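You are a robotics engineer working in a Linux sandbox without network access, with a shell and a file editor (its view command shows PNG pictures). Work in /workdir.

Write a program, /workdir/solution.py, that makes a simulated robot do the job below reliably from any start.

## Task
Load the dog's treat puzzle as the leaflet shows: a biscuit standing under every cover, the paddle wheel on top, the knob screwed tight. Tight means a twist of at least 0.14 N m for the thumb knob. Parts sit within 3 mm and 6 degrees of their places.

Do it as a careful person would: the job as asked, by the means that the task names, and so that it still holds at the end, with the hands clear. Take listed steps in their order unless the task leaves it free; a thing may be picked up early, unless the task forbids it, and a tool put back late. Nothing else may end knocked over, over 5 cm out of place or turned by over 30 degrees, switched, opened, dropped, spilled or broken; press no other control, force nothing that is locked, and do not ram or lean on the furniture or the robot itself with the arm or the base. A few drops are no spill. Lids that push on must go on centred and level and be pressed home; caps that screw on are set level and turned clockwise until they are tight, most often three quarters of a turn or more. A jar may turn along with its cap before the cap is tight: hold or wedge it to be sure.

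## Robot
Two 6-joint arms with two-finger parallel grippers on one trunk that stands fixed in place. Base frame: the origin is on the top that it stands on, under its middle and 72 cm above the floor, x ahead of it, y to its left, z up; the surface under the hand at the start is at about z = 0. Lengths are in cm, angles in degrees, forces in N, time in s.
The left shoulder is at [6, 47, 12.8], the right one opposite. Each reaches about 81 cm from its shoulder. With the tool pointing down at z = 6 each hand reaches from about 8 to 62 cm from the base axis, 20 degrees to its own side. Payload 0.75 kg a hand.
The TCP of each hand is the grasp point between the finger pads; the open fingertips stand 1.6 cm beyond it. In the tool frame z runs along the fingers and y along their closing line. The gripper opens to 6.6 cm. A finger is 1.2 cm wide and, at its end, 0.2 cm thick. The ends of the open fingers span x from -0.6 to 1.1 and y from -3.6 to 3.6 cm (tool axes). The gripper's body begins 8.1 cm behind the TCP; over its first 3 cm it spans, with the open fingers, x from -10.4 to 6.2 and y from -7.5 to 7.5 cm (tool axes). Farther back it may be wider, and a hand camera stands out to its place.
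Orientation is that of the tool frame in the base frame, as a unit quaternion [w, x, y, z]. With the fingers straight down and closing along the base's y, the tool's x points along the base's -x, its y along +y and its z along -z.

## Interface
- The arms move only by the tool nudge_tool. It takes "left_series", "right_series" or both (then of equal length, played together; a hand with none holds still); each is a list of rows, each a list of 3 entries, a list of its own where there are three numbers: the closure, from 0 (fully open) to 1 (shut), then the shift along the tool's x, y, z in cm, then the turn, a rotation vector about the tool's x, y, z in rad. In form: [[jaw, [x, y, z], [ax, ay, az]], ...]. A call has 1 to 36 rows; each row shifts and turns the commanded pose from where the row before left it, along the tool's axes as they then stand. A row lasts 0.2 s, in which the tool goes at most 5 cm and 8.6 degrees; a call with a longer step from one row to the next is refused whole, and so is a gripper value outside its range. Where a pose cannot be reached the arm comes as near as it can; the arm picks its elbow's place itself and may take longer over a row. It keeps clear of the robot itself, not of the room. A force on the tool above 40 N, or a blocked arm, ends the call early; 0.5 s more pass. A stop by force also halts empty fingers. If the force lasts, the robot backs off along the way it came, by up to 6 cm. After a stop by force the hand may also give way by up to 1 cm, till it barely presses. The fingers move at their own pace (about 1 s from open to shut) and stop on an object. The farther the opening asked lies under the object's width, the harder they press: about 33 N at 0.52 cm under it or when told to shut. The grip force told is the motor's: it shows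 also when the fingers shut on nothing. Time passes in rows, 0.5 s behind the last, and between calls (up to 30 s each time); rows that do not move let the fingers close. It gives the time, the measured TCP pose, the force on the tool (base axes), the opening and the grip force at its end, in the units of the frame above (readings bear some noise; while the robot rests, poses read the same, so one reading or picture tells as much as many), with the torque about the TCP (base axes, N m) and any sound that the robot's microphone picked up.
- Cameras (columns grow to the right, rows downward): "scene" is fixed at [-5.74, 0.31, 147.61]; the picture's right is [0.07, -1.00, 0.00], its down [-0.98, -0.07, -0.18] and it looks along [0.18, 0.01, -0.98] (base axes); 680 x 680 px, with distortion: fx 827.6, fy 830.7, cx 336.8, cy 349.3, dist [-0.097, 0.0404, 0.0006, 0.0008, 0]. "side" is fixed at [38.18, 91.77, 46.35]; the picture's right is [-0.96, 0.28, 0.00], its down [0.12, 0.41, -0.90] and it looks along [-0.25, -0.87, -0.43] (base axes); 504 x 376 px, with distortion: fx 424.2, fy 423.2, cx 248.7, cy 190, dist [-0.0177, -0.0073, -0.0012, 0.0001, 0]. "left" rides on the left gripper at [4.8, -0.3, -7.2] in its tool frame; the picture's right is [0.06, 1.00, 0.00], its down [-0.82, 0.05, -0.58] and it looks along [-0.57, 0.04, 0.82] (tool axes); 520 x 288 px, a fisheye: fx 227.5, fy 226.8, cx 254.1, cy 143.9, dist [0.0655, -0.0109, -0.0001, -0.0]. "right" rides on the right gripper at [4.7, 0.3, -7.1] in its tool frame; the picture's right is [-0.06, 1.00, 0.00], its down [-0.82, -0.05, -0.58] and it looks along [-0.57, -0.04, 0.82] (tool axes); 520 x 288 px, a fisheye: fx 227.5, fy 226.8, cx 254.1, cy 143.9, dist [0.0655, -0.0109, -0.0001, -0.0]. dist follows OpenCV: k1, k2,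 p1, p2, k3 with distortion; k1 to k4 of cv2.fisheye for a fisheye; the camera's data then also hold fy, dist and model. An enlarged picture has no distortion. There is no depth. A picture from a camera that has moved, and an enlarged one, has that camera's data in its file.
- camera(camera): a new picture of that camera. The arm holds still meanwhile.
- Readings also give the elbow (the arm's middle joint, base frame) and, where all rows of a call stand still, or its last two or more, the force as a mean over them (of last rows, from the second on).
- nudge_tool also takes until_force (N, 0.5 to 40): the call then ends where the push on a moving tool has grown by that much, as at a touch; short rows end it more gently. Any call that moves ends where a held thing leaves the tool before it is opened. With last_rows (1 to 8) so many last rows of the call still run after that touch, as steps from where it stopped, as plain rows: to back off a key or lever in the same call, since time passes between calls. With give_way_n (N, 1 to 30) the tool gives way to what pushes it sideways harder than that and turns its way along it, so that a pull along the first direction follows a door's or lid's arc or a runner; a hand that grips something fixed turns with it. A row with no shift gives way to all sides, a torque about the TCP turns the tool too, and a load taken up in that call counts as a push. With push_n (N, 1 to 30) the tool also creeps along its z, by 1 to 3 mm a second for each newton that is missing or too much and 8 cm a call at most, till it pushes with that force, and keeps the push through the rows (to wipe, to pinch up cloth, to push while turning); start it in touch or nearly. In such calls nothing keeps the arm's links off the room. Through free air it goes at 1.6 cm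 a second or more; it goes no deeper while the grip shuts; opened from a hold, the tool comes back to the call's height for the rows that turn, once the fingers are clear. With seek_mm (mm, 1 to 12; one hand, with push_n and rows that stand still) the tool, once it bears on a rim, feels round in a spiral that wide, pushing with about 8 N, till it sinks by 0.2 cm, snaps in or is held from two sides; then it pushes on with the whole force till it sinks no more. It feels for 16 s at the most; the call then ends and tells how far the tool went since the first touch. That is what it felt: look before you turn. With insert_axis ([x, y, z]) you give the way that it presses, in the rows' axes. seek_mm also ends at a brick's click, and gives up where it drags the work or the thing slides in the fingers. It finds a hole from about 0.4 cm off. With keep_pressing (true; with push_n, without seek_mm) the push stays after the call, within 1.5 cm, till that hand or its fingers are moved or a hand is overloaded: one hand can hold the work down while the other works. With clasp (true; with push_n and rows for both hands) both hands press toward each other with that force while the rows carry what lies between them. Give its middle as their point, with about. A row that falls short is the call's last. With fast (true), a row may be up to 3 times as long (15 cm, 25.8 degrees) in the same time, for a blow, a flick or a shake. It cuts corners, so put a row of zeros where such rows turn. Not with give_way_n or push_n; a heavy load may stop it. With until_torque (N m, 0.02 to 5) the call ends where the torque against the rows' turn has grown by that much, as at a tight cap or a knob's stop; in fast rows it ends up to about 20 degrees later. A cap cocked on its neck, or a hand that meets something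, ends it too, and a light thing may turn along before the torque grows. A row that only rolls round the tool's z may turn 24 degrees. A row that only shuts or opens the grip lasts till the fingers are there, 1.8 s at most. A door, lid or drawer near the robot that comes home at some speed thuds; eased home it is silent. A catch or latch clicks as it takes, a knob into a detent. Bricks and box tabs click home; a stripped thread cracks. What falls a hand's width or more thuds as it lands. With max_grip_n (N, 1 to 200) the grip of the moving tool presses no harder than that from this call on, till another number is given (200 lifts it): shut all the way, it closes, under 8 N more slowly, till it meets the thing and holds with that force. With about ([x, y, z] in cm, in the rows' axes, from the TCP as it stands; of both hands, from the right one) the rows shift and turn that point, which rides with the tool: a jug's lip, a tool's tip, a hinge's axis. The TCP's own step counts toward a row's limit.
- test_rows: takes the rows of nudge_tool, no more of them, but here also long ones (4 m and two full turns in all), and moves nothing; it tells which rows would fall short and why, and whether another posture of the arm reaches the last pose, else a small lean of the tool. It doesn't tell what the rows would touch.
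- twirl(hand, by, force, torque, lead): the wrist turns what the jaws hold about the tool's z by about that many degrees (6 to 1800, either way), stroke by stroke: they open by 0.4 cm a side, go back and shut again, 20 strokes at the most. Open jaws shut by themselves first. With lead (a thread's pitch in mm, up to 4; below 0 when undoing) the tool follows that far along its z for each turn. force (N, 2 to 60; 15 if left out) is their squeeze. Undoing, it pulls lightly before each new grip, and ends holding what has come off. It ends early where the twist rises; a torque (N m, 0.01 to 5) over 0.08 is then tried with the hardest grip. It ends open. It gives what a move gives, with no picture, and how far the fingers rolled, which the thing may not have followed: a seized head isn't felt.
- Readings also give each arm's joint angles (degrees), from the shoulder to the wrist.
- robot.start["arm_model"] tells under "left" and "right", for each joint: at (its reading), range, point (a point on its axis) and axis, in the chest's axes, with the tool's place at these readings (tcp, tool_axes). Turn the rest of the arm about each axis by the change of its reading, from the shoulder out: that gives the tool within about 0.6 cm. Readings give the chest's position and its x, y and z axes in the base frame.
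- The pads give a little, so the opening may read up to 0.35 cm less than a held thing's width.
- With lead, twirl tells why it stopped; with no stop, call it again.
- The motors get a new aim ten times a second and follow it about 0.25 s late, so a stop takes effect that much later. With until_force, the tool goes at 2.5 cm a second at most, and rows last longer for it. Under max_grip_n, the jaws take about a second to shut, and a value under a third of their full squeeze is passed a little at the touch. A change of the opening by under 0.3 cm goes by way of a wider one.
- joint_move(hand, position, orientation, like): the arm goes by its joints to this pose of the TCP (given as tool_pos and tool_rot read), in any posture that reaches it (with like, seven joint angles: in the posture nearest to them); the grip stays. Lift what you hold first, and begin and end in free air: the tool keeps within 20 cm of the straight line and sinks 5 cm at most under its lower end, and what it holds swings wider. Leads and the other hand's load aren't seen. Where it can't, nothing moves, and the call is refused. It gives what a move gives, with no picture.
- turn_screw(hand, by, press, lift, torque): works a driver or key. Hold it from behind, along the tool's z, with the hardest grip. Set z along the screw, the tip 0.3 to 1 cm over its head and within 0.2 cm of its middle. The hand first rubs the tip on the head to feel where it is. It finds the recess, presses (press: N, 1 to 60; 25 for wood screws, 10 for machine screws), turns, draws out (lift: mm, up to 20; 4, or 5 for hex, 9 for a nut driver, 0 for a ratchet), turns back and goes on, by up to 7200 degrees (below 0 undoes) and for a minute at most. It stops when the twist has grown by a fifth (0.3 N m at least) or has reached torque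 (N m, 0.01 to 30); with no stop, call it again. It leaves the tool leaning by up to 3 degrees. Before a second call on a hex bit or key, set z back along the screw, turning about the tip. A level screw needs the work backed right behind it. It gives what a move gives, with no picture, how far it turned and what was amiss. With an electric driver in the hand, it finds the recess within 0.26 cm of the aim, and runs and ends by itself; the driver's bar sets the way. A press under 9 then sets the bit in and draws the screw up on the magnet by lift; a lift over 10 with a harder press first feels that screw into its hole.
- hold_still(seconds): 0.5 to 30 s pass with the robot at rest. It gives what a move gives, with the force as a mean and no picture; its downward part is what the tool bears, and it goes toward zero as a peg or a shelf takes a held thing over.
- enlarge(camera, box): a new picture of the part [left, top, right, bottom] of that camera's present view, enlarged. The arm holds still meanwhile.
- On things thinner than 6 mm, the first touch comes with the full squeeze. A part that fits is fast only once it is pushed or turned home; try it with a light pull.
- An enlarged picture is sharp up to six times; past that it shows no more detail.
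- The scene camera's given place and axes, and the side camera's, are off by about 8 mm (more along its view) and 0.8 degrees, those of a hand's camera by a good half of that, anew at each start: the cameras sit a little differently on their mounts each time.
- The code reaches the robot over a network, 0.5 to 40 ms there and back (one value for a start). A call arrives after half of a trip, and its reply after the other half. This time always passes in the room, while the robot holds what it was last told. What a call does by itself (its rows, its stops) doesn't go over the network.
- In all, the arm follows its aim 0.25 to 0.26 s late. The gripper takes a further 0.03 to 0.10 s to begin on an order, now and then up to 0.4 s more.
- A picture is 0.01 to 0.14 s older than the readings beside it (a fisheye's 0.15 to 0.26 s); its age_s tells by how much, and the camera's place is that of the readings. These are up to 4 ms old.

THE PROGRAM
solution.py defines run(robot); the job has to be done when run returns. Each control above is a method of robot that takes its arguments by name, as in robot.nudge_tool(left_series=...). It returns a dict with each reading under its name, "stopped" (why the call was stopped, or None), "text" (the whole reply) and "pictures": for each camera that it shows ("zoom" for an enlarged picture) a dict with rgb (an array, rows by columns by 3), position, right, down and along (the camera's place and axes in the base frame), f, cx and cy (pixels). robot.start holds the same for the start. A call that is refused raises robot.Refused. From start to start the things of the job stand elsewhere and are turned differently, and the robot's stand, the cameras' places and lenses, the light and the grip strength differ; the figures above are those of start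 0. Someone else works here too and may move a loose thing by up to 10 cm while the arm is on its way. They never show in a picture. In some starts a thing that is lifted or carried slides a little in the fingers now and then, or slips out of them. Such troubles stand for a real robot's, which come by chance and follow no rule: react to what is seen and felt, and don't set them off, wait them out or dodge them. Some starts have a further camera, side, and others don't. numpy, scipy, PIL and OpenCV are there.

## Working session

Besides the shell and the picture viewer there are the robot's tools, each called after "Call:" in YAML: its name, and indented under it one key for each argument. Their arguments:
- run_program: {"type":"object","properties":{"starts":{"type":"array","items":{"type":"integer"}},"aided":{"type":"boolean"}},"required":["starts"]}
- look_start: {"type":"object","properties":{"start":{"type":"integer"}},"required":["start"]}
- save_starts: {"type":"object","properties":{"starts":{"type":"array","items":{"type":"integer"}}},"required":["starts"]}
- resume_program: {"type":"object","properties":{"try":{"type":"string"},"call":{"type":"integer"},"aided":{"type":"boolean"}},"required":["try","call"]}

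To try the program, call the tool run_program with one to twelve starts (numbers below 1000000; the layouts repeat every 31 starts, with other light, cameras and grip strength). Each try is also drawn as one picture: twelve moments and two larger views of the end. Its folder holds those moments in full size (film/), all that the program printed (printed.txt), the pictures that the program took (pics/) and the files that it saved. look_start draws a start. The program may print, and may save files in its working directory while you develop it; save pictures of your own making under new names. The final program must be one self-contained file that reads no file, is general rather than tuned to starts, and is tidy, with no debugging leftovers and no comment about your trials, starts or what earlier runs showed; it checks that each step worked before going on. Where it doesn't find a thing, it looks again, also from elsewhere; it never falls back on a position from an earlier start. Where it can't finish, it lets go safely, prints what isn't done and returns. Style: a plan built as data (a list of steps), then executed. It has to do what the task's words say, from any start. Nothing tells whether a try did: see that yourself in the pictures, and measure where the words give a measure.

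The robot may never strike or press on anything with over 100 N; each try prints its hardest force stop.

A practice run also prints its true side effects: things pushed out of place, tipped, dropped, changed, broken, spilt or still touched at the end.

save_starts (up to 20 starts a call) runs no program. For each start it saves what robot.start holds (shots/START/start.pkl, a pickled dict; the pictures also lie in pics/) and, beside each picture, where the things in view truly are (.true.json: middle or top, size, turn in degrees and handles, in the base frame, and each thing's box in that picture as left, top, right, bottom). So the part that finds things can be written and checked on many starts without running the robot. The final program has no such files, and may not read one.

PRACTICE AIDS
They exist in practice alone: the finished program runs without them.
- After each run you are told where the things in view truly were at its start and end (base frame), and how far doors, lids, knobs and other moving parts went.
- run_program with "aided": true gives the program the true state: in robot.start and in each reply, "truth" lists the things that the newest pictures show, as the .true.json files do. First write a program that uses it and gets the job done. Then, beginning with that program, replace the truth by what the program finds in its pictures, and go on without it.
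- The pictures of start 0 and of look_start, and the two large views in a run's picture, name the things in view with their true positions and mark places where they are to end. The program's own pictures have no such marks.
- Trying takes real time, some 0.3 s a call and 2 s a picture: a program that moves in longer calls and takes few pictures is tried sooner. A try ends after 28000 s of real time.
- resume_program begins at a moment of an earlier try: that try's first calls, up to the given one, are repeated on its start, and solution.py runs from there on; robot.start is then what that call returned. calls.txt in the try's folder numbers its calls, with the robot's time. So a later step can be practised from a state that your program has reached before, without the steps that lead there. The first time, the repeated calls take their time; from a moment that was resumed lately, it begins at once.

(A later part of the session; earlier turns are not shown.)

```bash
cd /workdir; cat dev/p6_find.py dev/p7_plan.py
```

```text
# ---------------------------------------------------------------- finding things

CELL = 0.4
TABLE = np.dstack(np.meshgrid(np.arange(-4, 56, CELL), np.arange(-56, 56, CELL), [0.0], indexing="ij"))
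LYING = turn("y", 90)
TRUNK = (-1, 0)
# Upright cylinders (x, y, radius, height): the robot's own trunk and the feet of its arms.
ROBOT_BODY = [(0, 0, 5.5, 5), (*TRUNK, 3.5, 80), (6, 47, 10.5, 8.7), (6, -47, 10.5, 8.7), (6, 47, 6, 18), (6, -47, 6, 18)]


class Thing:
    """A part of the puzzle and where it was last seen; if it fills a place, also its seat: its pose on the board."""

    def __init__(self, kind, pose):
        self.kind, self.pose = kind, pose
        self.place = self.seat = None

    def middle(self):
        return apply(self.pose, UP * self.kind.height / 2)

    def cylinders(self):
        """Upright cylinders (x, y, radius, height) that cover it."""
        kind, pose = self.kind, self.pose
        if tilt_of(pose) > 45:
            return [(x, y, kind.radius, z + kind.radius) for x, y, z in apply(pose, np.outer([0.25, 0.75], UP * kind.height))]
        blades = [turn("z", angle) @ [reach, 0, 0.5] for angle in (90, 210, 330) for reach in (3.2, 5, 6.7, 8.4) if kind is WHEEL]
        return [(*pose[:2, 3], kind.radius, pose[2, 3] + kind.height)] + [(*apply(pose, b)[:2], 1.3, apply(pose, b)[2]) for b in blades]


def seen_at(picture, points):
    """The colours at points of the room, and which of them are in view."""
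    local = apply(inverse(picture.camera), points)
    pixels = picture.pixels(local)
    return picture.colours(pixels), picture.free(pixels) & (local[..., 2] > 1)


def nearest_views(pictures, point):
    """The few pictures that show a point from nearest by."""
    showing_it = [picture for picture in pictures if seen_at(picture, point[None])[1][0]]
    return sorted(showing_it, key=lambda picture: np.linalg.norm(picture.camera[:3, 3] - point))[:4]


def disc(inner, outer):
    """A filter for the mean over a ring of table cells."""
    count = int(outer / CELL) + 1
    radius = np.hypot(*np.mgrid[-count:count + 1, -count:count + 1]) * CELL
    inside = (radius >= inner) & (radius <= outer)
    return inside / inside.sum()


def mean_over(cells, inner, outer):
    return cv2.filter2D(cells.astype(float), -1, disc(inner, outer), borderType=cv2.BORDER_CONSTANT)


def wood_of(pictures):
    """The table's colour as a camera shows it."""
    samples = []
    for picture in pictures:
        rgb, shown = seen_at(picture, TABLE[20:120:3, 20:-20:3])
        a, b, light = picture.tones(rgb)
        samples.append(np.stack([a, b, light], -1)[shown & (np.abs(a) < 0.3) & (np.abs(b) < 0.3)] + picture.wood)
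    return np.median(np.vstack(samples), axis=0)


def bare_table(pictures):
    """Which table cells have been seen to be plain wood."""
    votes = np.zeros(TABLE.shape[:2])
    for picture in pictures:
        rgb, shown = seen_at(picture, TABLE)
        a, b, _ = picture.tones(rgb)
        steep = unit(picture.camera[:3, 3] - TABLE)[..., 2] > 0.55
        votes += shown * steep * np.where((np.abs(a + b) < 0.15) & (a - b > -0.15) & (a - b < 0.3), 1, -0.7)
    return votes > 0


def find_board(picture, pieces=BOARD):
    """The board's pose in a picture that shows a good part of it, with nothing known beforehand."""
    rgb, shown = seen_at(picture, TABLE + DECK * UP)
    teal = (2 * picture.likeness("teal", rgb) - 1) * shown
    score = mean_over(teal, 0, BOARD_RADIUS - 0.4) - 0.4 * mean_over(teal, BOARD_RADIUS + 0.6, BOARD_RADIUS + 3.5)
    score *= TABLE[..., 0] < 48
    if score.max() < 0.45:
        return Fit(np.eye(4), 0, 0.0, None)
    middle = TABLE[np.unravel_index(np.argmax(score), score.shape)]
    rims = np.vstack([ring(8, 1.3, SPIGOT_TOP) + well for well in WELLS])
    guesses = [frame(middle + [x, y, 0], turn("z", yaw)) for yaw in range(0, 60, 3) for x in (-1, 0, 1) for y in (-1, 0, 1)]
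    rgb, shown = seen_at(picture, np.array([apply(guess, rims) for guess in guesses]))
    guess = guesses[np.argmax(np.sum(picture.likeness("cream", rgb) * shown, 1))]
    fits = [fit_model([picture], pieces, guess @ frame(axes=turn("z", yaw)), belief(2, 4), 1.2) for yaw in (0, 60, 120)]
    return max(fits, key=lambda fit: fit.share)


def calibrate(arms, views):
    """Fit the arms' errors to views (arm, picture, fit) of the board; gives its pose and each view's misfit."""
    clearest = max((fit for _, _, fit in views), key=lambda fit: fit.seen * fit.share ** 4).pose
    sights = []
    for arm, picture, fit in views:
        flip = frame(axes=turn("z", 180 * round(wrap(yaw_of(fit.pose) - yaw_of(clearest)) / 180)))
        covariance = 2 * np.linalg.inv(fit.information) + np.linalg.inv(belief(0.04, 0.1))
        sights.append((arm, picture.joints, inverse(picture.camera) @ fit.pose, flip, np.linalg.cholesky(np.linalg.inv(covariance)).T))

    def misfits(values):
        for arm, errors in zip(arms, values[3:].reshape(2, -1)):
            arm.adjust(ERROR_MEAN + ERROR_SPREAD * errors)
        board = frame([values[0], values[1], 0], turn("z", values[2]))
        return board, np.array([weight @ twist_to(seen, inverse(arm.tool(joints) @ arm.mount) @ board @ flip)
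                                for arm, joints, seen, flip, weight in sights])

    values = np.r_[clearest[:2, 3], yaw_of(clearest), np.zeros(2 * len(ERROR_MEAN))]
    for scale in (30, 3):
        values = least_squares(lambda v: np.r_[misfits(v)[1].ravel(), v[3:]], values, loss="cauchy", f_scale=scale, max_nfev=15).x
    board, errors = misfits(values)
    return board, np.sqrt(np.mean(errors ** 2, 1))


def postures(kind, foot):
    """The ways in which a part may rest with its middle over a point: lists of poses at all turns."""
    yaws = np.arange(0, kind.period or 1, 5)
    ways = [[frame(foot, turn("z", yaw)) for yaw in yaws]]
    if kind in (BISCUIT, HUB):
        lying = frame([-kind.height / 2, 0, kind.width / 2], LYING)
        ways.append([frame(foot, turn("z", yaw)) @ lying for yaw in range(0, 180, 10)])
    return ways


def fit_resting(pictures, kind, guess, reach):
    """A part's pose on the table or on something low."""
    slack = 0.5 if kind is BISCUIT else 0.25
    turning = 15 if kind.period or tilt_of(guess) > 45 else 0.1
    return fit_model(pictures, kind.pieces, guess, belief([1, 1, slack], [0.3, 0.3, turning], guess[:3, :3]), reach)


def patches(picture, kind, level, radius):
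    """How much each table cell, raised to a level, looks like the middle of such a part, and which cells are in view."""
    rgb, shown = seen_at(picture, TABLE + level * UP)
    like = picture.likeness(kind.colour, rgb) * shown
    if kind is not HUB:
        return mean_over(like, 0, radius) - mean_over(like, radius + 1, radius + 2), shown
    # The table's sheen is as pale as the hub in the shade, so the hub is told by being paler than what is round it.
    sheen = cv2.medianBlur((255 * like).astype(np.uint8), 25) / 255
    like = ramp(like - np.minimum(sheen, 0.25), 0.04, 0.2)
    return mean_over(like, 0.5, radius) - 1.5 * mean_over(like, radius + 0.6, radius + 2), shown


def sightings(pictures, kind, ground, allowed, wanted):
    """Fits of a kind of part wherever the pictures show a patch of its colour in the allowed cells, the best first."""
    level = ground + {HUB: HUB.height, WHEEL: 0.6}.get(kind, kind.height / 2)
    radius = kind.width / 2 + (kind is WHEEL)
    scores, weights = [], []
    for picture in pictures:
        score, shown = patches(picture, kind, level, radius)
        steepness = unit(picture.camera[:3, 3] - TABLE - level * UP)[..., 2]
        scores.append(score)
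        weights.append(ramp(steepness, 0.4, 0.9) ** 2 * (mean_over(shown, 0, radius + 0.4) > 0.9))
    weights = np.array(weights)
    score = allowed * np.sum(scores * weights, 0) / (weights.sum(0) + 0.2)
    inner = np.vstack([0.9 * piece.corners[::3] + 0.1 * piece.corners.mean(0) for piece in kind.pieces])
    fits = []
    for _ in range(wanted + 12):
        cell = np.unravel_index(np.argmax(score), score.shape)
        if score[cell] < 0.15:
            break
        order = np.argsort(-weights[:, cell[0], cell[1]])
        views = [pictures[i] for i in order[:3] if weights[i][cell] > 0.15 * weights[order[0]][cell]]
        tries = []
        for poses in postures(kind, TABLE[cell] + ground * UP):
            points = np.array([apply(pose, inner) for pose in poses])
            fill = 0
            for view in views:
                rgb, shown = seen_at(view, points)
                fill += np.sum(view.likeness(kind.colour, rgb) * shown, 1)
            tries.append(fit_resting(views, kind, poses[np.argmax(fill)], 0.8))
        fits.append(max(tries, key=lambda fit: fit.share))
        score *= np.linalg.norm(TABLE - TABLE[cell], axis=-1) > 1.8 * radius
        if sum(fit.share > 0.7 for fit in fits) >= wanted:
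            break
    return sorted((fit for fit in fits if fit.share > 0.55 and fit.seen > 20), key=lambda fit: -fit.share)[:wanted]


def without(cells, cylinders, margin=0.0):
    for x, y, radius, _ in cylinders:
        cells = cells & (np.hypot(TABLE[..., 0] - x, TABLE[..., 1] - y) > radius + margin)
    return cells


def loose_parts(pictures, board, seated):
    """The rest of the kit, on the table or else on the board's deck; the most striking colours come first."""
    on_board = np.linalg.norm(TABLE - board[:3, 3], axis=-1) < BOARD_RADIUS
    free = without(TABLE[..., 0] < 53, ROBOT_BODY + [cylinder for thing in seated for cylinder in thing.cylinders()], 0.3)
    things = []
    for ground, area in ((0, ~on_board), (DECK, on_board)):
        for kind in (WHEEL, *COVERS.values(), KNOB, HUB, BISCUIT):
            wanted = KIT.count(kind) - sum(thing.kind is kind for thing in seated + things)
            for fit in sightings(pictures, kind, ground, free & area, wanted) if wanted else []:
                things.append(Thing(kind, fit.pose))
                LOG(None, "found", name=kind.name, fit=fit)  #DEV
                free = without(free, things[-1].cylinders(), 0.5)
    return things

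# ---------------------------------------------------------------- choosing grips and ways

PAD = np.array([0.4, 0.0, 1.0])
TRAVEL_HEIGHT = 15.0
CLEARANCE = 0.7
# The hand keeps before the leaflets, which lean back, and off the wall on the right.
FRONT, FRONT_SLOPE, RIGHT_WALL = 47.0, 0.3, -57.5
GRIPPER_BODY = np.array([(x, y, z) for x in (-2.5, 0, 2.5) for y in np.linspace(-7.5, 7.5, 7) for z in (-7.5, -11)]
                        + [(x, y, -15) for x in (-7, 0, 3) for y in (-3, 3)]
                        + [(x, y, z) for x, z in ((-5, -8.1), (-7.7, -8.1), (-10.4, -8.1), (-10.4, -11), (4.5, -7.3), (6.5, -6), (7.8, -8))
                           for y in (-2.4, 0, 2.4)])
FINGER_POINTS = np.array([(x, y, z) for z, low, high, thick in ((1.5, -0.15, 0.95, 0.15), (0.3, -0.5, 1.15, 0.6), (-1, -0.9, 1.4, 1.2),
                                                                (-2.3, -1.3, 1.6, 1.8), (-3.7, -2, 2.1, 3.4), (-5.5, -2, 2.1, 3.6))
                          for x in (low, high) for y in (0.1, thick)])
TILTS = np.array([0, 8, -8, 16, -16, 24, -24, 32, -32, 40, -40, 45, -45, 50, -50, 58, -58])


def grip_of(kind, tilt):
    """A part's pose in the tool's axes, with the tool leaning by tilt about the fingers' closing line."""
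    axes = (turn("y", -tilt) @ DOWN).T
    return frame(PAD * [kind is not KNOB, 1, 1] - axes[:, 2] * kind.pinch, axes @ turn("z", -90))


def end_for_end(kind, pose):
    return pose @ frame(UP * kind.height, DOWN)


def likenesses(kind, pose):
    """The pose of a part at every turn at which it looks the same."""
    poses = pose @ frames(np.zeros(3), turns("z", np.arange(0, 360, kind.period or 15)))
    return np.vstack([poses, end_for_end(kind, poses)]) if kind in (BISCUIT, HUB) and tilt_of(pose) > 45 else poses


def tool_poses(kind, pose, grip):
    """Every pose of the tool at which it holds a part so, the part being at this pose."""
    return likenesses(kind, pose) @ inverse(grip)


def beyond(values, limit, scale):
    return (np.maximum(values - limit, 0) / scale) ** 2


def posture_cost(arm, joints):
    """How ill the arm's postures suit: near a joint's end, stretched out, at the trunk, or with the elbow at the wall."""
    waist, shoulder, elbow, roll, pitch, _ = np.moveaxis(joints, -1, 0)
    waist, shoulder = np.radians(waist), np.radians(shoulder)
    corner = arm.shoulder[1, 3] + np.sin(waist) * (32.5 * np.sin(shoulder) - 2 * np.cos(shoulder)) - 3.5 * np.abs(np.cos(waist))
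    wrist = UPPER_ARM * np.sin(shoulder + np.radians(CROOK)) + FOREARM * np.sin(shoulder + np.radians(elbow))
    trunk = np.array(TRUNK) - arm.shoulder[:2, 3]
    ahead, beside = trunk[0] * np.cos(waist) + trunk[1] * np.sin(waist), trunk[0] * np.sin(waist) - trunk[1] * np.cos(waist)
    cost = (beyond(-elbow, -55, 20) + beyond(elbow, 152, 3) + beyond(-pitch, -35, 15) + beyond(np.abs(roll), 30, 40) + beyond(pitch, 112, 12)
            + beyond(-corner, -RIGHT_WALL - 4, 1.0) + beyond(-np.hypot(beside, np.maximum(ahead - wrist, 0)), -10, 1.0))
    return np.where(np.all((joints > JOINT_RANGE[0]) & (joints < JOINT_RANGE[1]), -1), cost, np.inf)


def crowding(poses, gap, cylinders):
    """How close the gripper comes to the table, the room and the things that stand about."""
    shape = np.vstack(both_fingers(FINGER_POINTS, gap) + [GRIPPER_BODY])
    margin = np.where(shape[:, 2] > -3, 0.4, 1.3)
    x, y, z = np.moveaxis(poses[:, :3, :3] @ shape.T + poses[:, :3, 3:], 1, 0)
    front = np.maximum(FRONT, poses[:, 0, 3:] + 2.5)
    cost = (2 * beyond(0.75 * margin - z, 0, 0.6 * margin).max(1) + beyond(x - FRONT_SLOPE * z, front - 2, 1.5).max(1)
            + beyond(-y, -RIGHT_WALL - 2.5, 1.0).max(1))
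    for cx, cy, radius, height in cylinders:
        near = np.hypot(poses[:, 0, 3] - cx, poses[:, 1, 3] - cy) < radius + 16
        clearance = np.maximum(np.hypot(x[near] - cx, y[near] - cy) - radius, z[near] - height)
        cost[near] += 2 * beyond(margin - clearance, 0, margin).max(1)
    return cost


def lookout(poses, rise, place=None):
    """Tool poses raised for a look at the work; the post's tip is only seen past a held part from a little to the side."""
    aside = 2.6 if place and place.threshold == POST_TOP else 0.0
    return frames(poses[..., :3, 3] + rise * UP - aside * unit(poses[..., :3, 0] * [1, 1, 0]), poses[..., :3, :3])


def pose_cost(arm, poses, gap, cylinders, place=None):
    """The cost of working at each of these tool poses, coming down on it from above."""
    rise = max(3.5, place.rise() if place else 0)
    joints, above, aside = arm.joints_for(np.array([poses, lookout(poses, rise), lookout(poses, rise, place)]))
    cost = np.max([posture_cost(arm, joints), posture_cost(arm, above), 0.5 * posture_cost(arm, aside)], 0) + (joints[:, 5] / 300) ** 2
    cost[(np.abs(poses[:, 2, 1]) > 0.12) | (poses[:, 2, 2] > -0.45)] = np.inf
    for shunned in arm.shunned:
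        cost += 30 * np.exp(-np.sum((joints - shunned) ** 2, 1) / 12 ** 2)
    possible = cost < 50
    cost[possible] += crowding(poses[possible], gap, cylinders)
    # The camera should look down on the work.
    steepness = -(poses[:, :3, :3] @ arm.mount[:3, 2])[:, 2]
    return cost + beyond(-steepness, -0.8, 0.6)


def best_pose(arm, kind, pose, grip, cylinders, place=None):
    poses = tool_poses(kind, pose, grip)
    return poses[np.argmin(pose_cost(arm, poses, kind.width + 2 * CLEARANCE, cylinders, place))]


def grip_costs(arms, kind, pose, cylinders, place=None):
    """The least cost, for each arm and tilt, of holding a part that is at this pose."""
    poses = np.array([tool_poses(kind, pose, grip_of(kind, tilt)) for tilt in TILTS])
    costs = np.array([pose_cost(arm, np.vstack(poses), kind.width + 2 * CLEARANCE, cylinders, place) for arm in arms])
    costs = costs.reshape(len(arms), len(TILTS), -1).min(2) + 0.5 * ((TILTS - 4) / 40) ** 2
    if place and kind is not BISCUIT:
        # A close fit is best seen and made with an upright hand.
        costs += (TILTS / 20) ** 2
    if place is KNOB_PLACE:
        costs[:, TILTS != 0] = np.inf
    return np.minimum(costs, 200)


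def overhead(arm, pose, height=TRAVEL_HEIGHT):
    """Joint angles for the tool over a pose at some height, or as near to that as the arm and the wall allow."""
    raised = shifted(pose, UP * max(0, height - pose[2, 3]))
    outward = unit((raised[:3, 3] - HAND * raised[:3, 2] - arm.shoulder[:3, 3]) * [1, 1, 0])
    steps = np.arange(0, 14, 0.5)
    joints = arm.joints_for(np.array([shifted(raised, step * outward) for step in steps]), reach=59.8)
    joints = np.clip(joints, JOINT_RANGE[0] + 0.1, JOINT_RANGE[1] - 0.1)
    return joints[np.argmin(posture_cost(arm, joints) + 0.4 * steps)]


def nearest(poses, pose):
    return poses[np.argmin(np.linalg.norm((poses - pose)[:, :3, :3], axis=(1, 2)))]


def route(arm, pose):
    """Waypoints from where the tool is to a pose: up, across above everything, and down.

    Shoulder and elbow arrive from above, where friction keeps them from sagging."""
    here, goal = arm.tool(), arm.joints_for(pose, reach=60.4)
    before = np.maximum(goal - RUN_UP * [0, 1, 1, 0, 0, 0], JOINT_RANGE[0])
    if np.linalg.norm((pose - here)[:2, 3]) < 3.5 and np.linalg.norm(twist_to(here, pose)[3:]) < 0.2:
        return [before, goal]
    first, last = overhead(arm, here), overhead(arm, pose)
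    across = [overhead(arm, arm.tool(joints)) for joints in np.linspace(first, last, 7)[1:-1]]
    low = [arm.joints_for(shifted(end, UP * np.clip(TRAVEL_HEIGHT - end[2, 3], 0, 3.5)), reach=60.4) for end in (here, pose)]
    low[1][1:3] = np.minimum(low[1], before)[1:3]
    return [*np.clip([low[0], first, *across, last, low[1]], JOINT_RANGE[0], JOINT_RANGE[1] - 1), goal]
```

```bash
cd /workdir; sed -n 1,280p dev/p8_job.py
```

```text
# ---------------------------------------------------------------- the job

# Postures of the right arm (the left one mirrors them): out of the way, and a round of views over its half of the table.
PARKED = (14, -13, 98, 0, 95, 14)
SURVEY = [(27, -2, 98, 2, 113, 34), (9, -14, 107, 23, 95, 70), (55, -7, 100, 24, 81, 102), (55, 27, 60, 29, 95, 60),
          (68, 35, 40, 24, 117, 66), (51, 38, 42, 0, 115, 1), (75, 13, 74, 0, 93, -45), (48, 1, 97, 0, 82, -52),
          (43, 1, 95, -22, 103, -22)]
# Each further round of views has the waist and the wrist turned by some degrees.
SURVEY_CHANGES = np.array([(0, 0, 0, 0, 0, 0), (-4, 0, 0, 0, 0, 30), (3, 0, 0, 0, 0, -30)])
# The board looks the same after a half turn; it is taken the way round that is nearest to the leaflet's view from above.
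HALF_TURNS, AS_DRAWN = frames(np.zeros(3), turns("z", [0, 180])), frame(axes=turn("z", -90))
GRIP_FORCE, GENTLE_FORCE = 25, 15
# Where a part is aimed, try after try, beside the seen middle of its place.
SEARCH = [np.zeros(3)] * 2 + [turn("z", degrees) @ [0.17, 0, 0] for degrees in (0, 180, 90, 270)]
# The hand sinks by this much while its fingers shut.
SAG = 0.15
# The wrist's roll to either side while it screws, and the twist (N m) beyond its friction that counts as safely tight.
STROKE, TIGHT = 150, 0.27
# Above this cost a part is first set down elsewhere and taken anew, if that costs less.
AWKWARD = 6.0
Move = namedtuple("Move", "cost arm thing grip target place")


def mirrored(arm, joints):
    return np.array(joints, float) * [-arm.sign, 1, 1, -arm.sign, 1, -arm.sign]


def levelled(pose):
    return frame([*pose[:2, 3], 0], turn("z", yaw_of(pose)))


def showing(kind):
    """What shows of a part in its place: a biscuit's foot is sunk in its well."""
    return [piece._replace(floor=SPIGOT_TOP + 0.1) for piece in kind.pieces] if kind is BISCUIT else kind.pieces


def landmarks(kind):
    """A seated part in the board's model: the less play it has in its place, the more its edges tell."""
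    if kind is HUB:
        return kind.pieces[:2]
    if kind is WHEEL:
        return [piece._replace(weight=0.5) for piece in BOSS] + [piece._replace(colour=None) for piece in BLADES]
    return [Piece(kind.pieces[0].corners, kind.colour if kind in COVERS.values() else None, 0.1)]


def tips_height(pose):
    return apply(pose, FINGER_TIP)[:, 2].min()


class Job:
    def __init__(self, robot):
        self.arms = [Arm(robot, "left"), Arm(robot, "right")]
        self.board = self.bare = None
        self.things = []
        self.twists = []
        self.rounds = 0
        self.upset = self.tight = self.checked = False

    # ------------------------------------------------------------ what is known

    def seated(self):
        return [thing for thing in self.things if thing.place]

    def vacant(self, places):
        return [place for place in places if all(thing.place is not place for thing in self.things)]

    def uncovered(self):
        """The seated parts that have nothing on top of them."""
        return [thing for thing in self.seated() if not any(
            np.hypot(*(other.seat - thing.seat)[:2, 3]) < 1 and other.middle()[2] > thing.middle()[2] for other in self.seated())]

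    def set_board(self, pose):
        self.board = levelled(pose)
        for thing in self.seated():
            thing.pose = self.board @ thing.seat

    def board_model(self):
        """The board as it looks with the parts that are on it."""
        return BOARD + [POST_TIP] + [piece._replace(corners=apply(thing.seat, piece.corners))
                                     for thing in self.seated() for piece in landmarks(thing.kind)]

    def fit_seated(self, thing, pictures, slack=0.3):
        """A part's pose on the board, where its neighbours may hide it; it has about that much room to the sides."""
        others = [Piece(apply(inverse(thing.pose) @ other.pose, piece.corners), None)
                  for other in self.seated() if other is not thing for piece in other.kind.pieces if piece.facing is None]
        turning = 10 if thing.kind.period else 0.1
        return fit_model(pictures, showing(thing.kind) + others, thing.pose, belief([slack, slack, 0.4], [1, 1, turning]), 0.5)

    def seat_error(self, thing, pictures):
        """How far a seated part is seen to be from its place, as a shift and a turn; None if it is not there."""
        fit = self.fit_seated(thing, pictures)
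        error = twist_to(nearest(likenesses(thing.kind, self.board @ thing.place.pose), fit.pose), fit.pose)
        LOG(None, "note", name=thing.kind.name, share=fit.share, seen=fit.seen, error=error * [1, 1, 1, 57, 57, 57])  #DEV
        return error if fit.share > 0.45 and np.hypot(*error[:2]) < 0.6 and error[2] < 0.75 else None

    def obstacles(self, thing=None, place=None):
        """Upright cylinders round everything but a part and the place that it goes to."""
        x, y = self.board[:2, 3]
        around = [(x, y, 1.0, POST_TOP)] + [(*apply(self.board, well)[:2], 2.0, SPIGOT_TOP) for well in WELLS]
        around += [cylinder for other in self.things if other is not thing for cylinder in other.cylinders()]
        if place:
            foot = (self.board @ place.pose)[:3, 3]
            around = [cylinder for cylinder in around if np.hypot(*(cylinder[:2] - foot[:2])) > 1]
        return ROBOT_BODY + [(x, y, BOARD_RADIUS, DECK)] + around

    # ------------------------------------------------------------ looking round

    def park(self, arm):
        joints = mirrored(arm, PARKED)
        if np.abs(arm.joints - joints).max() > 5:
            arm.move(route(arm, arm.tool(joints)))

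    def use(self, arm):
        for other in self.arms:
            if other is not arm:
                self.park(other)

    def survey(self):
        """Pictures of the whole table from both hands, as pairs (arm, picture)."""
        views, change = [], SURVEY_CHANGES[self.rounds % len(SURVEY_CHANGES)]
        self.rounds += 1
        for arm in self.arms:
            self.use(arm)
            self.park(arm)
            for joints in SURVEY + change:
                arm.move([mirrored(arm, joints)])
                views.append((arm, arm.look()))
            arm.move([mirrored(arm, PARKED)])
        return views

    def find_mount(self, arm):
        """Find where the hand's camera truly sits; glare on the fingers calls for another posture."""
        fits = []
        for joints in (PARKED, *SURVEY[:4]):
            arm.move([mirrored(arm, joints)])
            fits.append(arm.fit_fingers())
            if fits[-1].share > 0.92:
                break
        best = max(fits, key=lambda fit: fit.share)
        if best.share < 0.7:
            raise Trouble(f"the {arm.side} camera does not show its fingers")
        arm.mount = inverse(best.pose) @ arm.given_mount
        self.park(arm)

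    def get_ready(self):
        """Find where the cameras sit and how the arms err, then the board and the parts."""
        for arm in self.arms:
            self.find_mount(arm)
        for _ in range(3):
            views = self.survey()
            for arm in self.arms:
                arm.wood = wood_of([picture for owner, picture in views if owner is arm])
            for arm, picture in views:
                picture.wood = arm.wood
            sights = [(arm, picture, find_board(picture)) for arm, picture in views]
            sights = [sight for sight in sights if sight[2].share > 0.7 and sight[2].seen > 150]
            if any(sum(sight[0] is arm for sight in sights) < 3 for arm in self.arms):
                continue
            board, misfits = calibrate(self.arms, sights)
            LOG(None, "calibrated", board=board, misfits=misfits)  #DEV
            if np.mean(misfits < 2.5) > 0.8:
                for arm, picture in views:
                    picture.camera = arm.tool(picture.joints) @ arm.mount
                self.set_board(nearest(board @ HALF_TURNS, AS_DRAWN))
                return self.take_stock([picture for _, picture in views])
        raise Trouble("the board was not seen clearly")

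    def take_stock(self, pictures):
        """Strike off the seated parts that are no longer in their places, and find all the loose ones."""
        sound = []
        for _ in range(3):
            for thing in self.uncovered():
                if thing in sound or self.seat_error(thing, nearest_views(pictures, thing.middle())) is not None:
                    sound.append(thing)
                else:
                    thing.place = None
        self.things = self.seated() + loose_parts(pictures, self.board, self.seated())
        self.bare = bare_table(pictures)

    def look_again(self):
        """Find the board and the loose parts anew."""
        pictures = [picture for _, picture in self.survey()]
        fit = fit_model(pictures, self.board_model(), self.board, belief([1, 1, 0.1], [0.1, 0.1, 4]), 1.2)
        if fit.share < 0.5:
            fit = max((find_board(picture, self.board_model()) for picture in pictures), key=lambda fit: fit.seen * fit.share ** 4)
            fit = fit._replace(pose=nearest(fit.pose @ HALF_TURNS, self.board))
        if fit.share > 0.5:
            self.set_board(fit.pose)
        self.take_stock(pictures)
        self.upset = False

    # ------------------------------------------------------------ choosing

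    def costs_at(self, thing, pose, place=None):
        return grip_costs(self.arms, thing.kind, pose, self.obstacles(thing, place), place)

    def tool_at(self, arm, thing, pose, grip, place=None):
        return best_pose(arm, thing.kind, pose, grip, self.obstacles(thing, place), place)

    def move_for(self, thing, costs, target, place):
        arm, tilt = np.unravel_index(np.argmin(costs), costs.shape)
        return Move(costs.min(), self.arms[arm], thing, grip_of(thing.kind, TILTS[tilt]), target, place)

    def free_spots(self, thing):
        """Poses on bare table with room for a part and the fingers round it, the nearest to it first."""
        room = thing.kind.radius + (8.5 if thing.kind is WHEEL else 1.5)
        spots = TABLE[::8, ::8][(mean_over(self.bare, 0, room) > 0.93)[::8, ::8]]
        spots = spots[(spots[:, 0] > 10) & (spots[:, 0] < FRONT - 4) & (np.abs(spots[:, 1]) < 45)]
        for x, y, radius, _ in self.obstacles(thing):
            spots = spots[np.hypot(spots[:, 0] - x, spots[:, 1] - y) > radius + room + 0.5]
        return [frame(spot) for spot in spots[np.argsort(np.linalg.norm(spots - thing.middle(), axis=1))]]

    def cheapest(self, places):
        """The next move: parts are matched to the places so that no awkward pair is left over."""
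        things = [thing for thing in self.things if not thing.place and any(place.kind is thing.kind for place in places)]
        if not things:
            raise Trouble(f"no loose {places[0].kind.name} was found")
        picks = [self.costs_at(thing, thing.pose) for thing in things]
        puts = [grip_costs(self.arms, place.kind, self.board @ place.pose, self.obstacles(None, place), place) for place in places]
        table = np.array([[min((pick + put).min(), 20) if thing.kind is place.kind else 1e3 for place, put in zip(places, puts)]
                          for thing, pick in zip(things, picks)])
        i, j = min(zip(*linear_sum_assignment(table)), key=lambda pair: table[pair] - 4 * (tilt_of(things[pair[0]].pose) > 45))
        thing, place = things[i], places[j]
        move = self.move_for(thing, picks[i] + puts[j], self.board @ place.pose, place)
        if move.cost > AWKWARD:
            for spot in self.free_spots(thing)[:30]:
                there = self.costs_at(thing, spot)
                relay = self.move_for(thing, picks[i] + there + (there + puts[j]).min() + 2.5, spot, None)
                move = min(move, relay, key=lambda option: option.cost)
        LOG(None, "choose", name=thing.kind.name, cost=move.cost, side_=move.arm.side, grip=move.grip, pose=thing.pose, target=move.target, relay=move.place is None)  #DEV
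        return move

    def reachable(self, arm, pose):
        """Ask the robot whether the tool gets to a pose and a little farther; if not, that posture is shunned."""
        farther = shifted(pose, 0.6 * (unit((arm.shoulder - pose)[:3, 3] * [1, 1, 0]) - UP))
        if arm.can_follow(route(arm, pose) + [arm.joints_for(farther)]):
            return True
        arm.shunned.append(arm.joints_for(pose))
        return False

    def choose(self, places):
        """The cheapest move that the arm can make."""
        for _ in range(25):
            cost, arm, thing, grip, target, place = move = self.cheapest(places)
            if cost > 45:
                break
            self.use(arm)
            if all(self.reachable(arm, self.tool_at(arm, thing, pose, grip, end)) for pose, end in ((thing.pose, None), (target, place))):
                return move
        raise Trouble(f"there is no way to bring the {thing.kind.name} to its place")

    # ------------------------------------------------------------ handling

    def pick(self, move):
        arm, thing, kind = move.arm, move.thing, move.thing.kind
        pose = self.tool_at(arm, thing, thing.pose, move.grip)
        rise = max(cylinder[3] for cylinder in thing.cylinders()) - tips_height(pose) + 1.2
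        arm.jaw = 0.0
        arm.move(route(arm, shifted(pose, (rise + 1.0) * UP)))
        picture = arm.look() if kind is WHEEL else arm.look(thing.middle(), 2 * kind.radius + 4)
        fit = fit_resting([picture], kind, thing.pose, 0.7)
        if fit.share < 0.5:
            raise Trouble(f"the {kind.name} is no longer where it was")
        thing.pose = fit.pose
        pose = nearest(tool_poses(kind, thing.pose, move.grip), pose)
        self.grasp(arm, kind, pose, rise)
        found = inverse(arm.tool()) @ thing.pose
        if found[:3, 2] @ move.grip[:3, 2] < 0:
            found = end_for_end(kind, found)
        arm.held, arm.grip = thing, frame(found[:3, 3] * [1, 0, 1], nearest(likenesses(kind, move.grip), found)[:3, :3])
        if thing.place:
            thing.place = None
            arm.lift(3.0)

    def grasp(self, arm, kind, pose, rise, tolerance=0.12):
        """Come down on a pose from that far above it and shut the fingers."""
        arm.jaw = 1 - (kind.width + 2 * CLEARANCE) / FULL_GAP
        if arm.settle(shifted(pose, rise * UP), PAD, tolerance) > 0.4:
            arm.shunned.append(arm.joints_for(pose))
```

```bash
cd /workdir; sed -n 281,540p dev/p8_job.py
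```

```text
            raise Trouble(f"the {arm.side} hand does not get over the {kind.name}")
        if arm.lower(pose[2, 3] + SAG, rise - 0.6) > 0.6:
            arm.lift(rise)
            arm.shunned.append(arm.joints_for(pose))
            raise Trouble(f"the fingers met something beside the {kind.name}")
        arm.set_gap(0, max_grip_n=GENTLE_FORCE if kind is BISCUIT else GRIP_FORCE)
        if not -0.6 < arm.gap - kind.width < 0.45:
            raise Trouble(f"the fingers did not close on the {kind.name}")

    def check_grip(self, arm, picture, pieces=None):
        """Measure how the part sits in the fingers; those with a round body may have turned in them."""
        kind, tool = arm.held.kind, arm.tool(picture.joints)
        turning = np.diag(np.radians([0, 0, 0, 0, 0, 10 * (kind in (WHEEL, KNOB))]) ** 2)
        for reach in (0.5, 1.3):
            spread = np.linalg.inv(belief([0.4, 0.06, 0.4], [0.5, 6 * reach, 0.5], arm.grip[:3, :3])) + turning
            fit = fit_model([picture], pieces or kind.pieces, tool @ arm.grip, np.linalg.inv(spread), reach)
            if fit.share > 0.5:
                arm.grip = inverse(tool) @ fit.pose
                return fit.pose
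        raise Trouble(f"the {kind.name} is not seen in the hand")

    def check_board(self, pictures):
        fit = fit_model(pictures, self.board_model(), self.board, belief([0.5, 0.5, 0.15], [0.25, 0.25, 2]), 0.6)
        if fit.share < 0.4:
            raise Trouble("the board is no longer where it was")
        self.set_board(fit.pose)
        return fit.pose

    def close_views(self, arm, thing):
        """An enlarged picture of a seated part and a wide one, with the camera's pose taken from the board."""
        pictures = [arm.look(thing.middle(), 2 * thing.kind.radius + 4), arm.look()]
        seen = self.check_board(pictures)
        for picture in pictures:
            picture.camera = self.board @ inverse(seen) @ picture.camera
        return pictures

    def aim(self, arm, place):
        """Look at the held part and the board together; gives the pose at which the part belongs."""
        kind = arm.held.kind
        pictures = [arm.look(apply(arm.tool() @ arm.grip, UP * kind.height / 3), 2 * kind.radius + 5), arm.look()]
        pose = self.check_grip(arm, pictures[0])
        for picture in pictures:
            for piece in kind.pieces:
                picture.paint(picture.blocked, apply(inverse(picture.camera) @ pose, piece.corners), 0.1)
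        return self.check_board(pictures) @ place.pose

    def insert(self, arm, place):
        """Lower the held part into its place."""
        kind = arm.held.kind
        pose, rise = self.tool_at(arm, arm.held, self.board @ place.pose, arm.grip, place), place.rise()
        for attempt, offset in enumerate(SEARCH):
            view = lookout(pose, rise + 0.4, place)
            arm.move(route(arm, view))
            arm.settle(view, arm.grip[:3, 3], 0.4, tries=2)
            target = self.aim(arm, place)
            pose = shifted(nearest(tool_poses(kind, target, arm.grip), pose), offset)
            if arm.settle(shifted(pose, rise * UP), arm.grip[:3, 3], 0.05) > 0.3:
                arm.shunned.append(arm.joints_for(pose))
                raise Trouble(f"the {arm.side} hand does not get over the place of the {kind.name}")
            # The fingertips stay out of the wells, where a biscuit drops the last bit by itself; a cover is pressed home.
            spare = max(0.05, SPIGOT_TOP + 0.35 - tips_height(pose)) if kind is BISCUIT else -0.12 if place in COVER_PLACES else 0.05
            arm.lower(pose[2, 3] + spare, first=1.9)
            seen = self.check_grip(arm, arm.look(apply(target, UP * kind.height / 2), 2 * kind.radius + 4), showing(kind))
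            LOG(arm, "inserted", name=kind.name, target=target, seen=seen, grip=arm.grip, goal=pose)  #DEV
            error = (seen - target)[:3, 3] - offset
            askew = place is KNOB_PLACE and tilt_of(seen) > 4.5
            limit = 0.36 + 0.08 * attempt if place in COVER_PLACES else spare + 0.6
            if error[2] < limit and np.hypot(*error[:2]) < 0.5 and not askew:
                return
            arm.lift(pose[2, 3] + rise - arm.tool()[2, 3] + 0.5)
        arm.shunned.append(arm.joints_for(pose))
        raise Trouble(f"the {kind.name} does not go into its place")

    def release(self, arm):
        """Open the fingers and, once they are truly open, draw them off."""
        gap = min(arm.gap + 2 * CLEARANCE + 0.8, FULL_GAP)
        arm.held = None
        arm.set_gap(gap)
        for _ in range(3):
            if arm.gap < gap - 0.6:
                arm.set_gap(gap)
            if arm.gap < gap - 0.6:
                arm.lift(0.4)
        arm.lift(3.5)

    def set_down(self, arm, spot):
        """Stand the held part on the table."""
        thing = arm.held
        pose = self.tool_at(arm, thing, spot, arm.grip)
        arm.move(route(arm, shifted(pose, 2 * UP)))
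        with suppress(Trouble):
            self.check_grip(arm, arm.look(apply(arm.tool() @ arm.grip, UP * thing.kind.height / 2), 2 * thing.kind.radius + 4))
        pose = nearest(tool_poses(thing.kind, spot, arm.grip), pose)
        arm.settle(shifted(pose, 1.5 * UP), arm.grip[:3, 3], 0.3)
        arm.lower(pose[2, 3] - 0.1)
        thing.pose = levelled(arm.tool() @ arm.grip)
        self.release(arm)

    def put(self, arm, thing, place):
        """Leave the held part in its place; tells how far from it the part is then seen."""
        self.insert(arm, place)
        thing.place, thing.seat = place, frame(place.pose[:3, 3], turn("z", yaw_of(inverse(self.board) @ arm.tool() @ arm.grip)))
        self.set_board(self.board)
        self.checked = False
        if place is KNOB_PLACE:
            self.tight = False
            self.wind(arm, thing)
        self.release(arm)
        error = self.seat_error(thing, self.close_views(arm, thing))
        if error is None:
            raise Trouble(f"the {thing.kind.name} is not seen in its place")
        return error

    def bring(self, places):
        """Bring one part to a fitting place among these, or to a spot from which it will get there."""
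        _, arm, thing, _, target, place = move = self.choose(self.vacant(places))
        for _ in range(3):
            self.pick(move)
            if place is None:
                return self.set_down(arm, target)
            error = self.put(arm, thing, place)
            if place not in COVER_PLACES or (error[2] < 0.35 and np.hypot(*error[3:5]) < np.radians(2.7)):
                return
        raise Trouble(f"the {thing.kind.name} stays wedged on its rim")

    def clear_hands(self):
        """Set down what is still held, and open the hands."""
        for arm in self.arms:
            if arm.held and not arm.held.place and arm.gap > 0.5 * arm.held.kind.width:
                self.set_down(arm, self.free_spots(arm.held)[0])
            elif arm.jaw > 0.9:
                self.release(arm)
            arm.held, arm.jaw = None, 0.0

    # ------------------------------------------------------------ screwing

    def check_knob(self, arm, knob):
        """Measure the knob's turn and height on the post."""
        fit = self.fit_seated(knob, self.close_views(arm, knob)[:1], slack=0.06)
        if fit.share < 0.4:
            raise Trouble("the knob is not seen on the post")
        knob.seat = frame(fit.pose[2, 3] * UP, turn("z", yaw_of(fit.pose) - yaw_of(self.board)))
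        self.set_board(self.board)
        LOG(None, "note", knob=fit.pose[:3, 3], share=fit.share, yaw=yaw_of(fit.pose), board=yaw_of(self.board))  #DEV

    def wind(self, arm, knob):
        """Turn the gripped knob as far as the wrist goes, gently where it resists; tells whether it became tight.

        Most readings are of the knob running free, so their median is the wrist's own friction."""
        start, twist, step = arm.tool(), 0.0, 4
        for _ in range(100):
            if twist > TIGHT or arm.joints[5] > STROKE:
                break
            self.twists.append(arm.roll(step))
            twist = self.twists[-1] - np.clip(np.median(self.twists), 0.1, 0.22)
            step = 12 if twist < 0.08 and step == 12 else 3 if twist > 0.04 else 12
            LOG(arm, "note", twist=twist, raw=self.twists[-1], q=arm.joints[5], lag=arm.aim[5] - arm.joints[5], z=arm.tool()[2, 3], g=arm.gap)  #DEV
        knob.seat = knob.seat @ frame(axes=turn("z", yaw_of(arm.tool()) - yaw_of(start)))
        self.set_board(self.board)
        return twist > TIGHT

    def catch_thread(self, arm):
        """A knob that has missed the thread lies low on the post; raised to the thread's start, it takes hold."""
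        height, lead = arm.tool()[2, 3], arm.aim - arm.joints
        arm.lift(1.2)
        arm.play([arm.joints + lead])
        arm.lower(min(arm.tool()[2, 3], height + 0.75))

    def tighten(self):
        """Take the knob with the wrist wound back and turn it, stroke after stroke, till it is tight and down on the wheel."""
        knob = next(thing for thing in self.seated() if thing.kind is KNOB)
        grip = grip_of(KNOB, 0)
        arm = self.arms[np.argmin(self.costs_at(knob, knob.pose, KNOB_PLACE)[:, 0])]
        self.use(arm)
        for stroke in range(9):
            poses = tool_poses(KNOB, knob.pose, grip)
            pose = poses[np.argmin(np.abs(arm.joints_for(poses)[:, 5] + STROKE - 25))]
            arm.move(route(arm, shifted(pose, 3.2 * UP)))
            self.check_knob(arm, knob)
            pose = nearest(tool_poses(KNOB, knob.pose, grip), pose)
            self.grasp(arm, KNOB, shifted(pose, UP * max(0, KNOB_HOME + 0.6 - tips_height(pose))), 2.2, 0.07)
            if stroke == 0 and knob.seat[2, 3] < KNOB_HOME + 0.45:
                self.catch_thread(arm)
            tight = self.wind(arm, knob)
            self.release(arm)
            if tight:
                self.check_knob(arm, knob)
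                self.tight = knob.seat[2, 3] < KNOB_HOME + 0.5
                break
        if not self.tight:
            raise Trouble("the knob does not draw down tight")

    def check_all(self):
        self.look_again()
        self.checked = True

    def withdraw(self):
        self.clear_hands()
        for arm in self.arms:
            self.park(arm)


Step = namedtuple("Step", "name act done")


def filling(name, places):
    return Step(name, lambda job: job.bring(places), lambda job: not job.vacant(places))


PLAN = [
    Step("find the board and the parts", Job.get_ready, lambda job: job.bare is not None),
    filling("stand a biscuit in every well", WELL_PLACES),
    filling("put a cover over every biscuit", COVER_PLACES),
    filling("slide the hub onto the post", [HUB_PLACE]),
    filling("put the paddle wheel on top", [WHEEL_PLACE]),
    filling("set the knob on the post", [KNOB_PLACE]),
    Step("screw the knob tight", Job.tighten, lambda job: job.tight),
    Step("check the whole puzzle", Job.check_all, lambda job: job.checked),
]
MOST_ACTS, MOST_SETBACKS = 70, 7


def run(robot):
    """Work on the first step of the plan that is not done, so that whatever comes undone is done anew."""
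    RECORD.append(dict(tag="start", truth=robot.start.get("truth"))); LOG.fits = True  #DEV
    try:  #DEV
        work(robot)  #DEV
    finally:  #DEV
        SAVE()  #DEV
def work(robot):  #DEV
    job = Job(robot)
    setbacks = 0
    for _ in range(MOST_ACTS):
        pending = [step for step in PLAN if not step.done(job)]
        if not pending or setbacks > MOST_SETBACKS:
            break
        try:
            if job.upset:
                job.clear_hands()
                job.look_again()
            else:
                seated = len(job.seated())
                pending[0].act(job)
                setbacks *= len(job.seated()) == seated
        except Trouble as trouble:
            print(f"Setback at '{pending[0].name}': {trouble}")
            LOG(None, "trouble", text=str(trouble))  #DEV
            job.upset = job.bare is not None
            setbacks += 1
    try:
        job.withdraw()
    except Trouble as trouble:
        print(f"The hands are not clear: {trouble}")
    pending = [step.name for step in PLAN if not step.done(job)]
    print("Not done: " + "; ".join(pending) if pending else "The puzzle is loaded.")
```

```bash
cd /workdir/dev; export OMP_NUM_THREADS=1 OPENBLAS_NUM_THREADS=1; python tl.py 023_start70 520 610 1 | cut -c1-200 | head -70
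```

```text
522   settle [-0.08 -0.06 -0.04]
523   look right tool [22.69  5.58  8.59] gap 3.86
524   look right tool [22.69  5.58  8.59] gap 3.86
525   fit orange pics [523] seen 128 share 0.96 pos [23.39  5.66  5.77] moved [0.01 0.   0.  ] dyaw 0.0 tilt 0.5
526   fit teal pics [523, 524] seen 330 share 0.97 pos [30.57  1.17  0.02] moved [-0.02  0.02  0.02] dyaw 0.0 tilt 0.1
528   settle [-0.01 -0.1   0.07]
530   settle [-0.01 -0.17 -0.27]
532   settle [0.04 0.08 0.15]
534   settle [-0.03  0.   -0.1 ]
537   look right tool [22.81  5.91  6.1 ] gap 3.86
538   fit orange pics [537] seen 138 share 0.94 pos [23.49  6.04  3.32] moved [-0.01 -0.    0.  ] dyaw -0.0 tilt 0.6
539 inserted square cover seen-target [0.05 0.43 1.31] tilt 0.6 tool-goal [0.05 0.28 1.24] grip [-0.14  0.01  2.91] t 483
543   settle [ 0.03 -0.02  0.12]
544   look right tool [22.78  5.62  8.72] gap 3.86
545   look right tool [22.78  5.62  8.72] gap 3.86
546   fit orange pics [544] seen 126 share 0.95 pos [23.45  5.71  5.92] moved [ 0. -0.  0.] dyaw -0.0 tilt 0.2
547   fit teal pics [544, 545] seen 337 share 0.97 pos [30.55  1.17  0.02] moved [-0.03 -0.    0.02] dyaw -0.0 tilt 0.1
549   settle [-0.05  0.01  0.01]
552   look right tool [22.86  5.59  5.9 ] gap 3.86
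553   fit orange pics [552] seen 136 share 0.94 pos [23.55  5.68  3.1 ] moved [-0.01 -0.01  0.  ] dyaw -0.0 tilt 0.3
554 inserted square cover seen-target [0.13 0.08 1.09] tilt 0.3 tool-goal [-0.04 -0.03  1.06] grip [-0.14  0.02  2.91] t 495
558   settle [-0.05 -0.31 -0.06]
559   look right tool [22.84  5.29  8.42] gap 3.86
560   look right tool [22.84  5.29  8.42] gap 3.86
561   fit orange pics [559] seen 125 share 0.95 pos [23.54  5.36  5.61] moved [ 0.01  0.   -0.  ] dyaw 0.0 tilt 0.8
562   fit teal pics [559, 560] seen 326 share 0.96 pos [30.57  1.17  0.03] moved [0.02 0.01 0.03] dyaw 0.0 tilt 0.1
564   settle [-0.03  0.07  0.14]
566   settle [ 0.06  0.03 -0.05]
568   settle [-0.02 -0.01 -0.04]
571   look right tool [22.58  5.62  5.95] gap 3.86
572   fit orange pics [571] seen 136 share 0.94 pos [23.31  5.72  3.14] moved [-0.01 -0.01  0.  ] dyaw -0.0 tilt 0.4
573 inserted square cover seen-target [-0.12  0.11  1.12] tilt 0.4 tool-goal [-0.01 -0.01  1.09] grip [-0.13  0.02  2.91] t 511
577   settle [-0.05  0.13  0.06]
578   look right tool [22.52  5.75  8.68] gap 3.86
579   look right tool [22.52  5.75  8.68] gap 3.86
580   fit orange pics [578] seen 126 share 0.95 pos [23.18  5.86  5.84] moved [ 0.  0. -0.] dyaw 0.0 tilt 0.1
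581   fit teal pics [578, 579] seen 309 share 0.96 pos [30.54  1.18 -0.  ] moved [-0.03  0.   -0.  ] dyaw -0.1 tilt 0.1
583   settle [ 0.05 -0.01  0.08]
585   settle [ 0.02 -0.06 -0.08]
587   settle [ 0.01 -0.02 -0.07]
590   look right tool [22.81  6.06  6.11] gap 3.86
591   fit orange pics [590] seen 139 share 0.94 pos [23.54  6.2   3.31] moved [-0.02 -0.    0.  ] dyaw 0.0 tilt 0.8
592 inserted square cover seen-target [0.13 0.58 1.32] tilt 0.8 tool-goal [0.07 0.25 1.29] grip [-0.15  0.02  2.9 ] t 528
596   settle [ 0.03 -0.09 -0.07]
597   look right tool [22.73  5.69  8.42] gap 3.86
598   look right tool [22.73  5.69  8.42] gap 3.86
599   fit orange pics [597] seen 126 share 0.95 pos [23.41  5.79  5.63] moved [ 0.  0. -0.] dyaw 0.0 tilt 0.5
600   fit teal pics [597, 598] seen 336 share 0.98 pos [30.56  1.16  0.03] moved [ 0.01 -0.02  0.03] dyaw 0.0 tilt 0.1
602   settle [-0.07  0.17  0.09]
604   settle [-0.02 -0.02 -0.12]
607   look right tool [22.72  5.54  4.91] gap 3.86
608   fit orange pics [607] seen 130 share 0.95 pos [23.41  5.66  2.12] moved [-0.01  0.    0.01] dyaw -0.0 tilt 0.1
609 inserted square cover seen-target [-0.01  0.06  0.1 ] tilt 0.1 tool-goal [-0.02  0.09  0.06] grip [-0.15  0.02  2.9 ] t 542
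```

```bash
cd /workdir/dev; export OMP_NUM_THREADS=1 OPENBLAS_NUM_THREADS=1; cat tl.py; python audit.py 023 | cut -c1-260
```

```text
"""timeline: tl.py run [from to] ; pictures: tl.py run show i j k ..."""
from shape import *
def line(i,e,L,verbose=False):
    t=e['tag']
    if t=='choose': return f"{i} CHOOSE {e['name']} {e['side_']} cost {e['cost']:.1f} tilt {np.degrees(np.arctan2(e['grip'][0,2],-e['grip'][2,2])):.0f} at {e['pose'][:3,3].round(1)} lean {tilt_of(e['pose']):.0f} -> {e['target'][:2,3].round(1)} relay {e['relay']}"
    if t=='trouble': return f"{i} TROUBLE {e['text']}"
    if t=='inserted': return f"{i} inserted {e['name']} seen-target {(e['seen']-e['target'])[:3,3].round(2)} tilt {tilt_of(e['seen']):.1f} tool-goal {(e['tool']-e['goal'])[:3,3].round(2)} grip {e['grip'][:3,3].round(2)} t {e['reply']['t']:.0f}"
    if t=='calibrated': return f"{i} calibrated {e['board'][:2,3].round(2)} {yaw_of(e['board']):.1f} misfit max {e['misfits'].max():.1f} n {len(e['misfits'])}"
    if t=='note': return f"{i} note "+' '.join(f'{k}={np.round(v,2) if isinstance(v,(float,np.ndarray)) else v}' for k,v in e.items() if k not in('tag','reply','tool','joints'))
    if not verbose: return
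    if t=='fit':
        p,seen,share,_=e['fit']; g=e['guess']
        return f"{i}   fit {e['pieces'][0][1]} pics {e['pictures']} seen {seen} share {share:.2f} pos {p[:3,3].round(2)} moved {(p-g)[:3,3].round(2)} dyaw {wrap(yaw_of(p)-yaw_of(g)):.1f} tilt {tilt_of(p):.1f}"
    if t=='look': return f"{i}   look {e['side']} tool {e['tool'][:3,3].round(2)} gap {e['gap']}"
    if t=='settle': return f"{i}   settle {e['miss'].round(2)}"
    if t=='play' and verbose>1: r=e['reply']; s=e['side']; return f"{i}   play {s} tool {e['tool'][:3,3].round(2)} q {e['joints'].round(1)} lag {(e['aim']-e['joints']).round(1)} F {r[s+'_contact_force']} gap {e['gap']} {r['stopped'] or ''} {e['options'] or ''} t {r['t']:.0f}"
    if t=='found': return f"{i}   found {e['name']} {e['fit'][0][:3,3].round(2)} share {e['fit'][2]:.2f}"
def overlay(L,i,size=330,fits=True):
    e=L[i]; p=pic_of(e); items=[]
    for f in L[i:i+8]:
        if fits and f['tag']=='fit' and i in f['pictures']: items.append(([Piece(*q) for q in f['pieces']],inverse(p.camera)@f['fit'][0]))
    im=draw(p,items,1 if p.fisheye is None else 2,3 if p.fisheye is None else 2)
    return cv2.resize(im,None,fx=size/im.shape[0],fy=size/im.shape[0],interpolation=cv2.INTER_AREA)
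if __name__=='__main__':
    L=load(sys.argv[1])
    if len(sys.argv)>2 and sys.argv[2] in('show','raw'):
        size=int(sys.argv[3]); cols=int(sys.argv[4]); idx=list(map(int,sys.argv[5:]))
        mont([overlay(L,i,size,sys.argv[2]=='show') for i in idx],cols,labels=idx)
    else:
        a,b,v=(int(sys.argv[2]),int(sys.argv[3]),int(sys.argv[4]) if len(sys.argv)>4 else 1) if len(sys.argv)>2 else (0,len(L),0)
        for i in range(a,min(b,len(L))):
            s=line(i,L[i],L,v)
            if s: print(s)
023_start32 b6 0.19/0/0 c6 0.09/0/0 h1 0.10/0/0 w1 0.02/0/0 k1 0.10/0/0 | retries | troubles
023_start37 b6 0.24/0/0 c6 0.16/0/0 h1 0.10/0/0 w1 0.06/0/3 k1 0.10/0/0 | retries | troubles
023_start40 b6 0.19/0/0 c6 0.15/0/0 h1 0.00/0/0 w1 0.10/0/2 k1 0.10/0/0 | retries wheel@668 wheel@689 | troubles
023_start42 b6 0.20/0/0 c6 0.14/0/0 h1 0.10/0/0 w1 0.05/0/0 k1 0.10/0/0 | retries | troubles
023_start43 b6 0.16/0/0 c6 0.07/0/0 h1 0.10/0/0 w1 0.14/0/0 k1 0.10/0/0 | retries | troubles 216
023_start44 b6 0.28/0/0 c6 0.13/0/0 h1 0.10/0/0 w1 0.09/0/0 k1 0.10/0/0 | retries cover@584 | troubles 728
023_start47 b6 0.23/0/0 c6 0.14/0/0 h1 0.10/0/0 w1 0.14/0/0 k1 0.10/0/0 | retries wheel@721 | troubles
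023_start48 b6 0.17/0/0 c6 0.18/0/1 h1 0.00/0/0 w1 0.02/0/1 k1 0.10/0/0 | retries | troubles 234
023_start49 b6 0.17/0/0 c6 0.12/0/0 h1 0.10/0/0 w1 0.02/0/1 k1 0.10/0/0 | retries | troubles 172 738
023_start50 b6 0.20/0/0 c6 0.16/0/1 h1 0.00/0/0 w1 0.09/0/1 k1 0.10/0/0 | retries | troubles
023_start69 b6 0.12/0/0 c6 0.08/0/0 h1 0.00/0/0 w1 0.02/0/0 k1 0.10/0/0 | retries | troubles 134
023_start70 b6 0.23/0/0 c6 0.17/0/0 h1 0.10/0/0 w1 0.03/0/0 k1 0.30/0/0 | retries cover@539 cover@554 cover@573 cover@592 cover@609 | troubles
```

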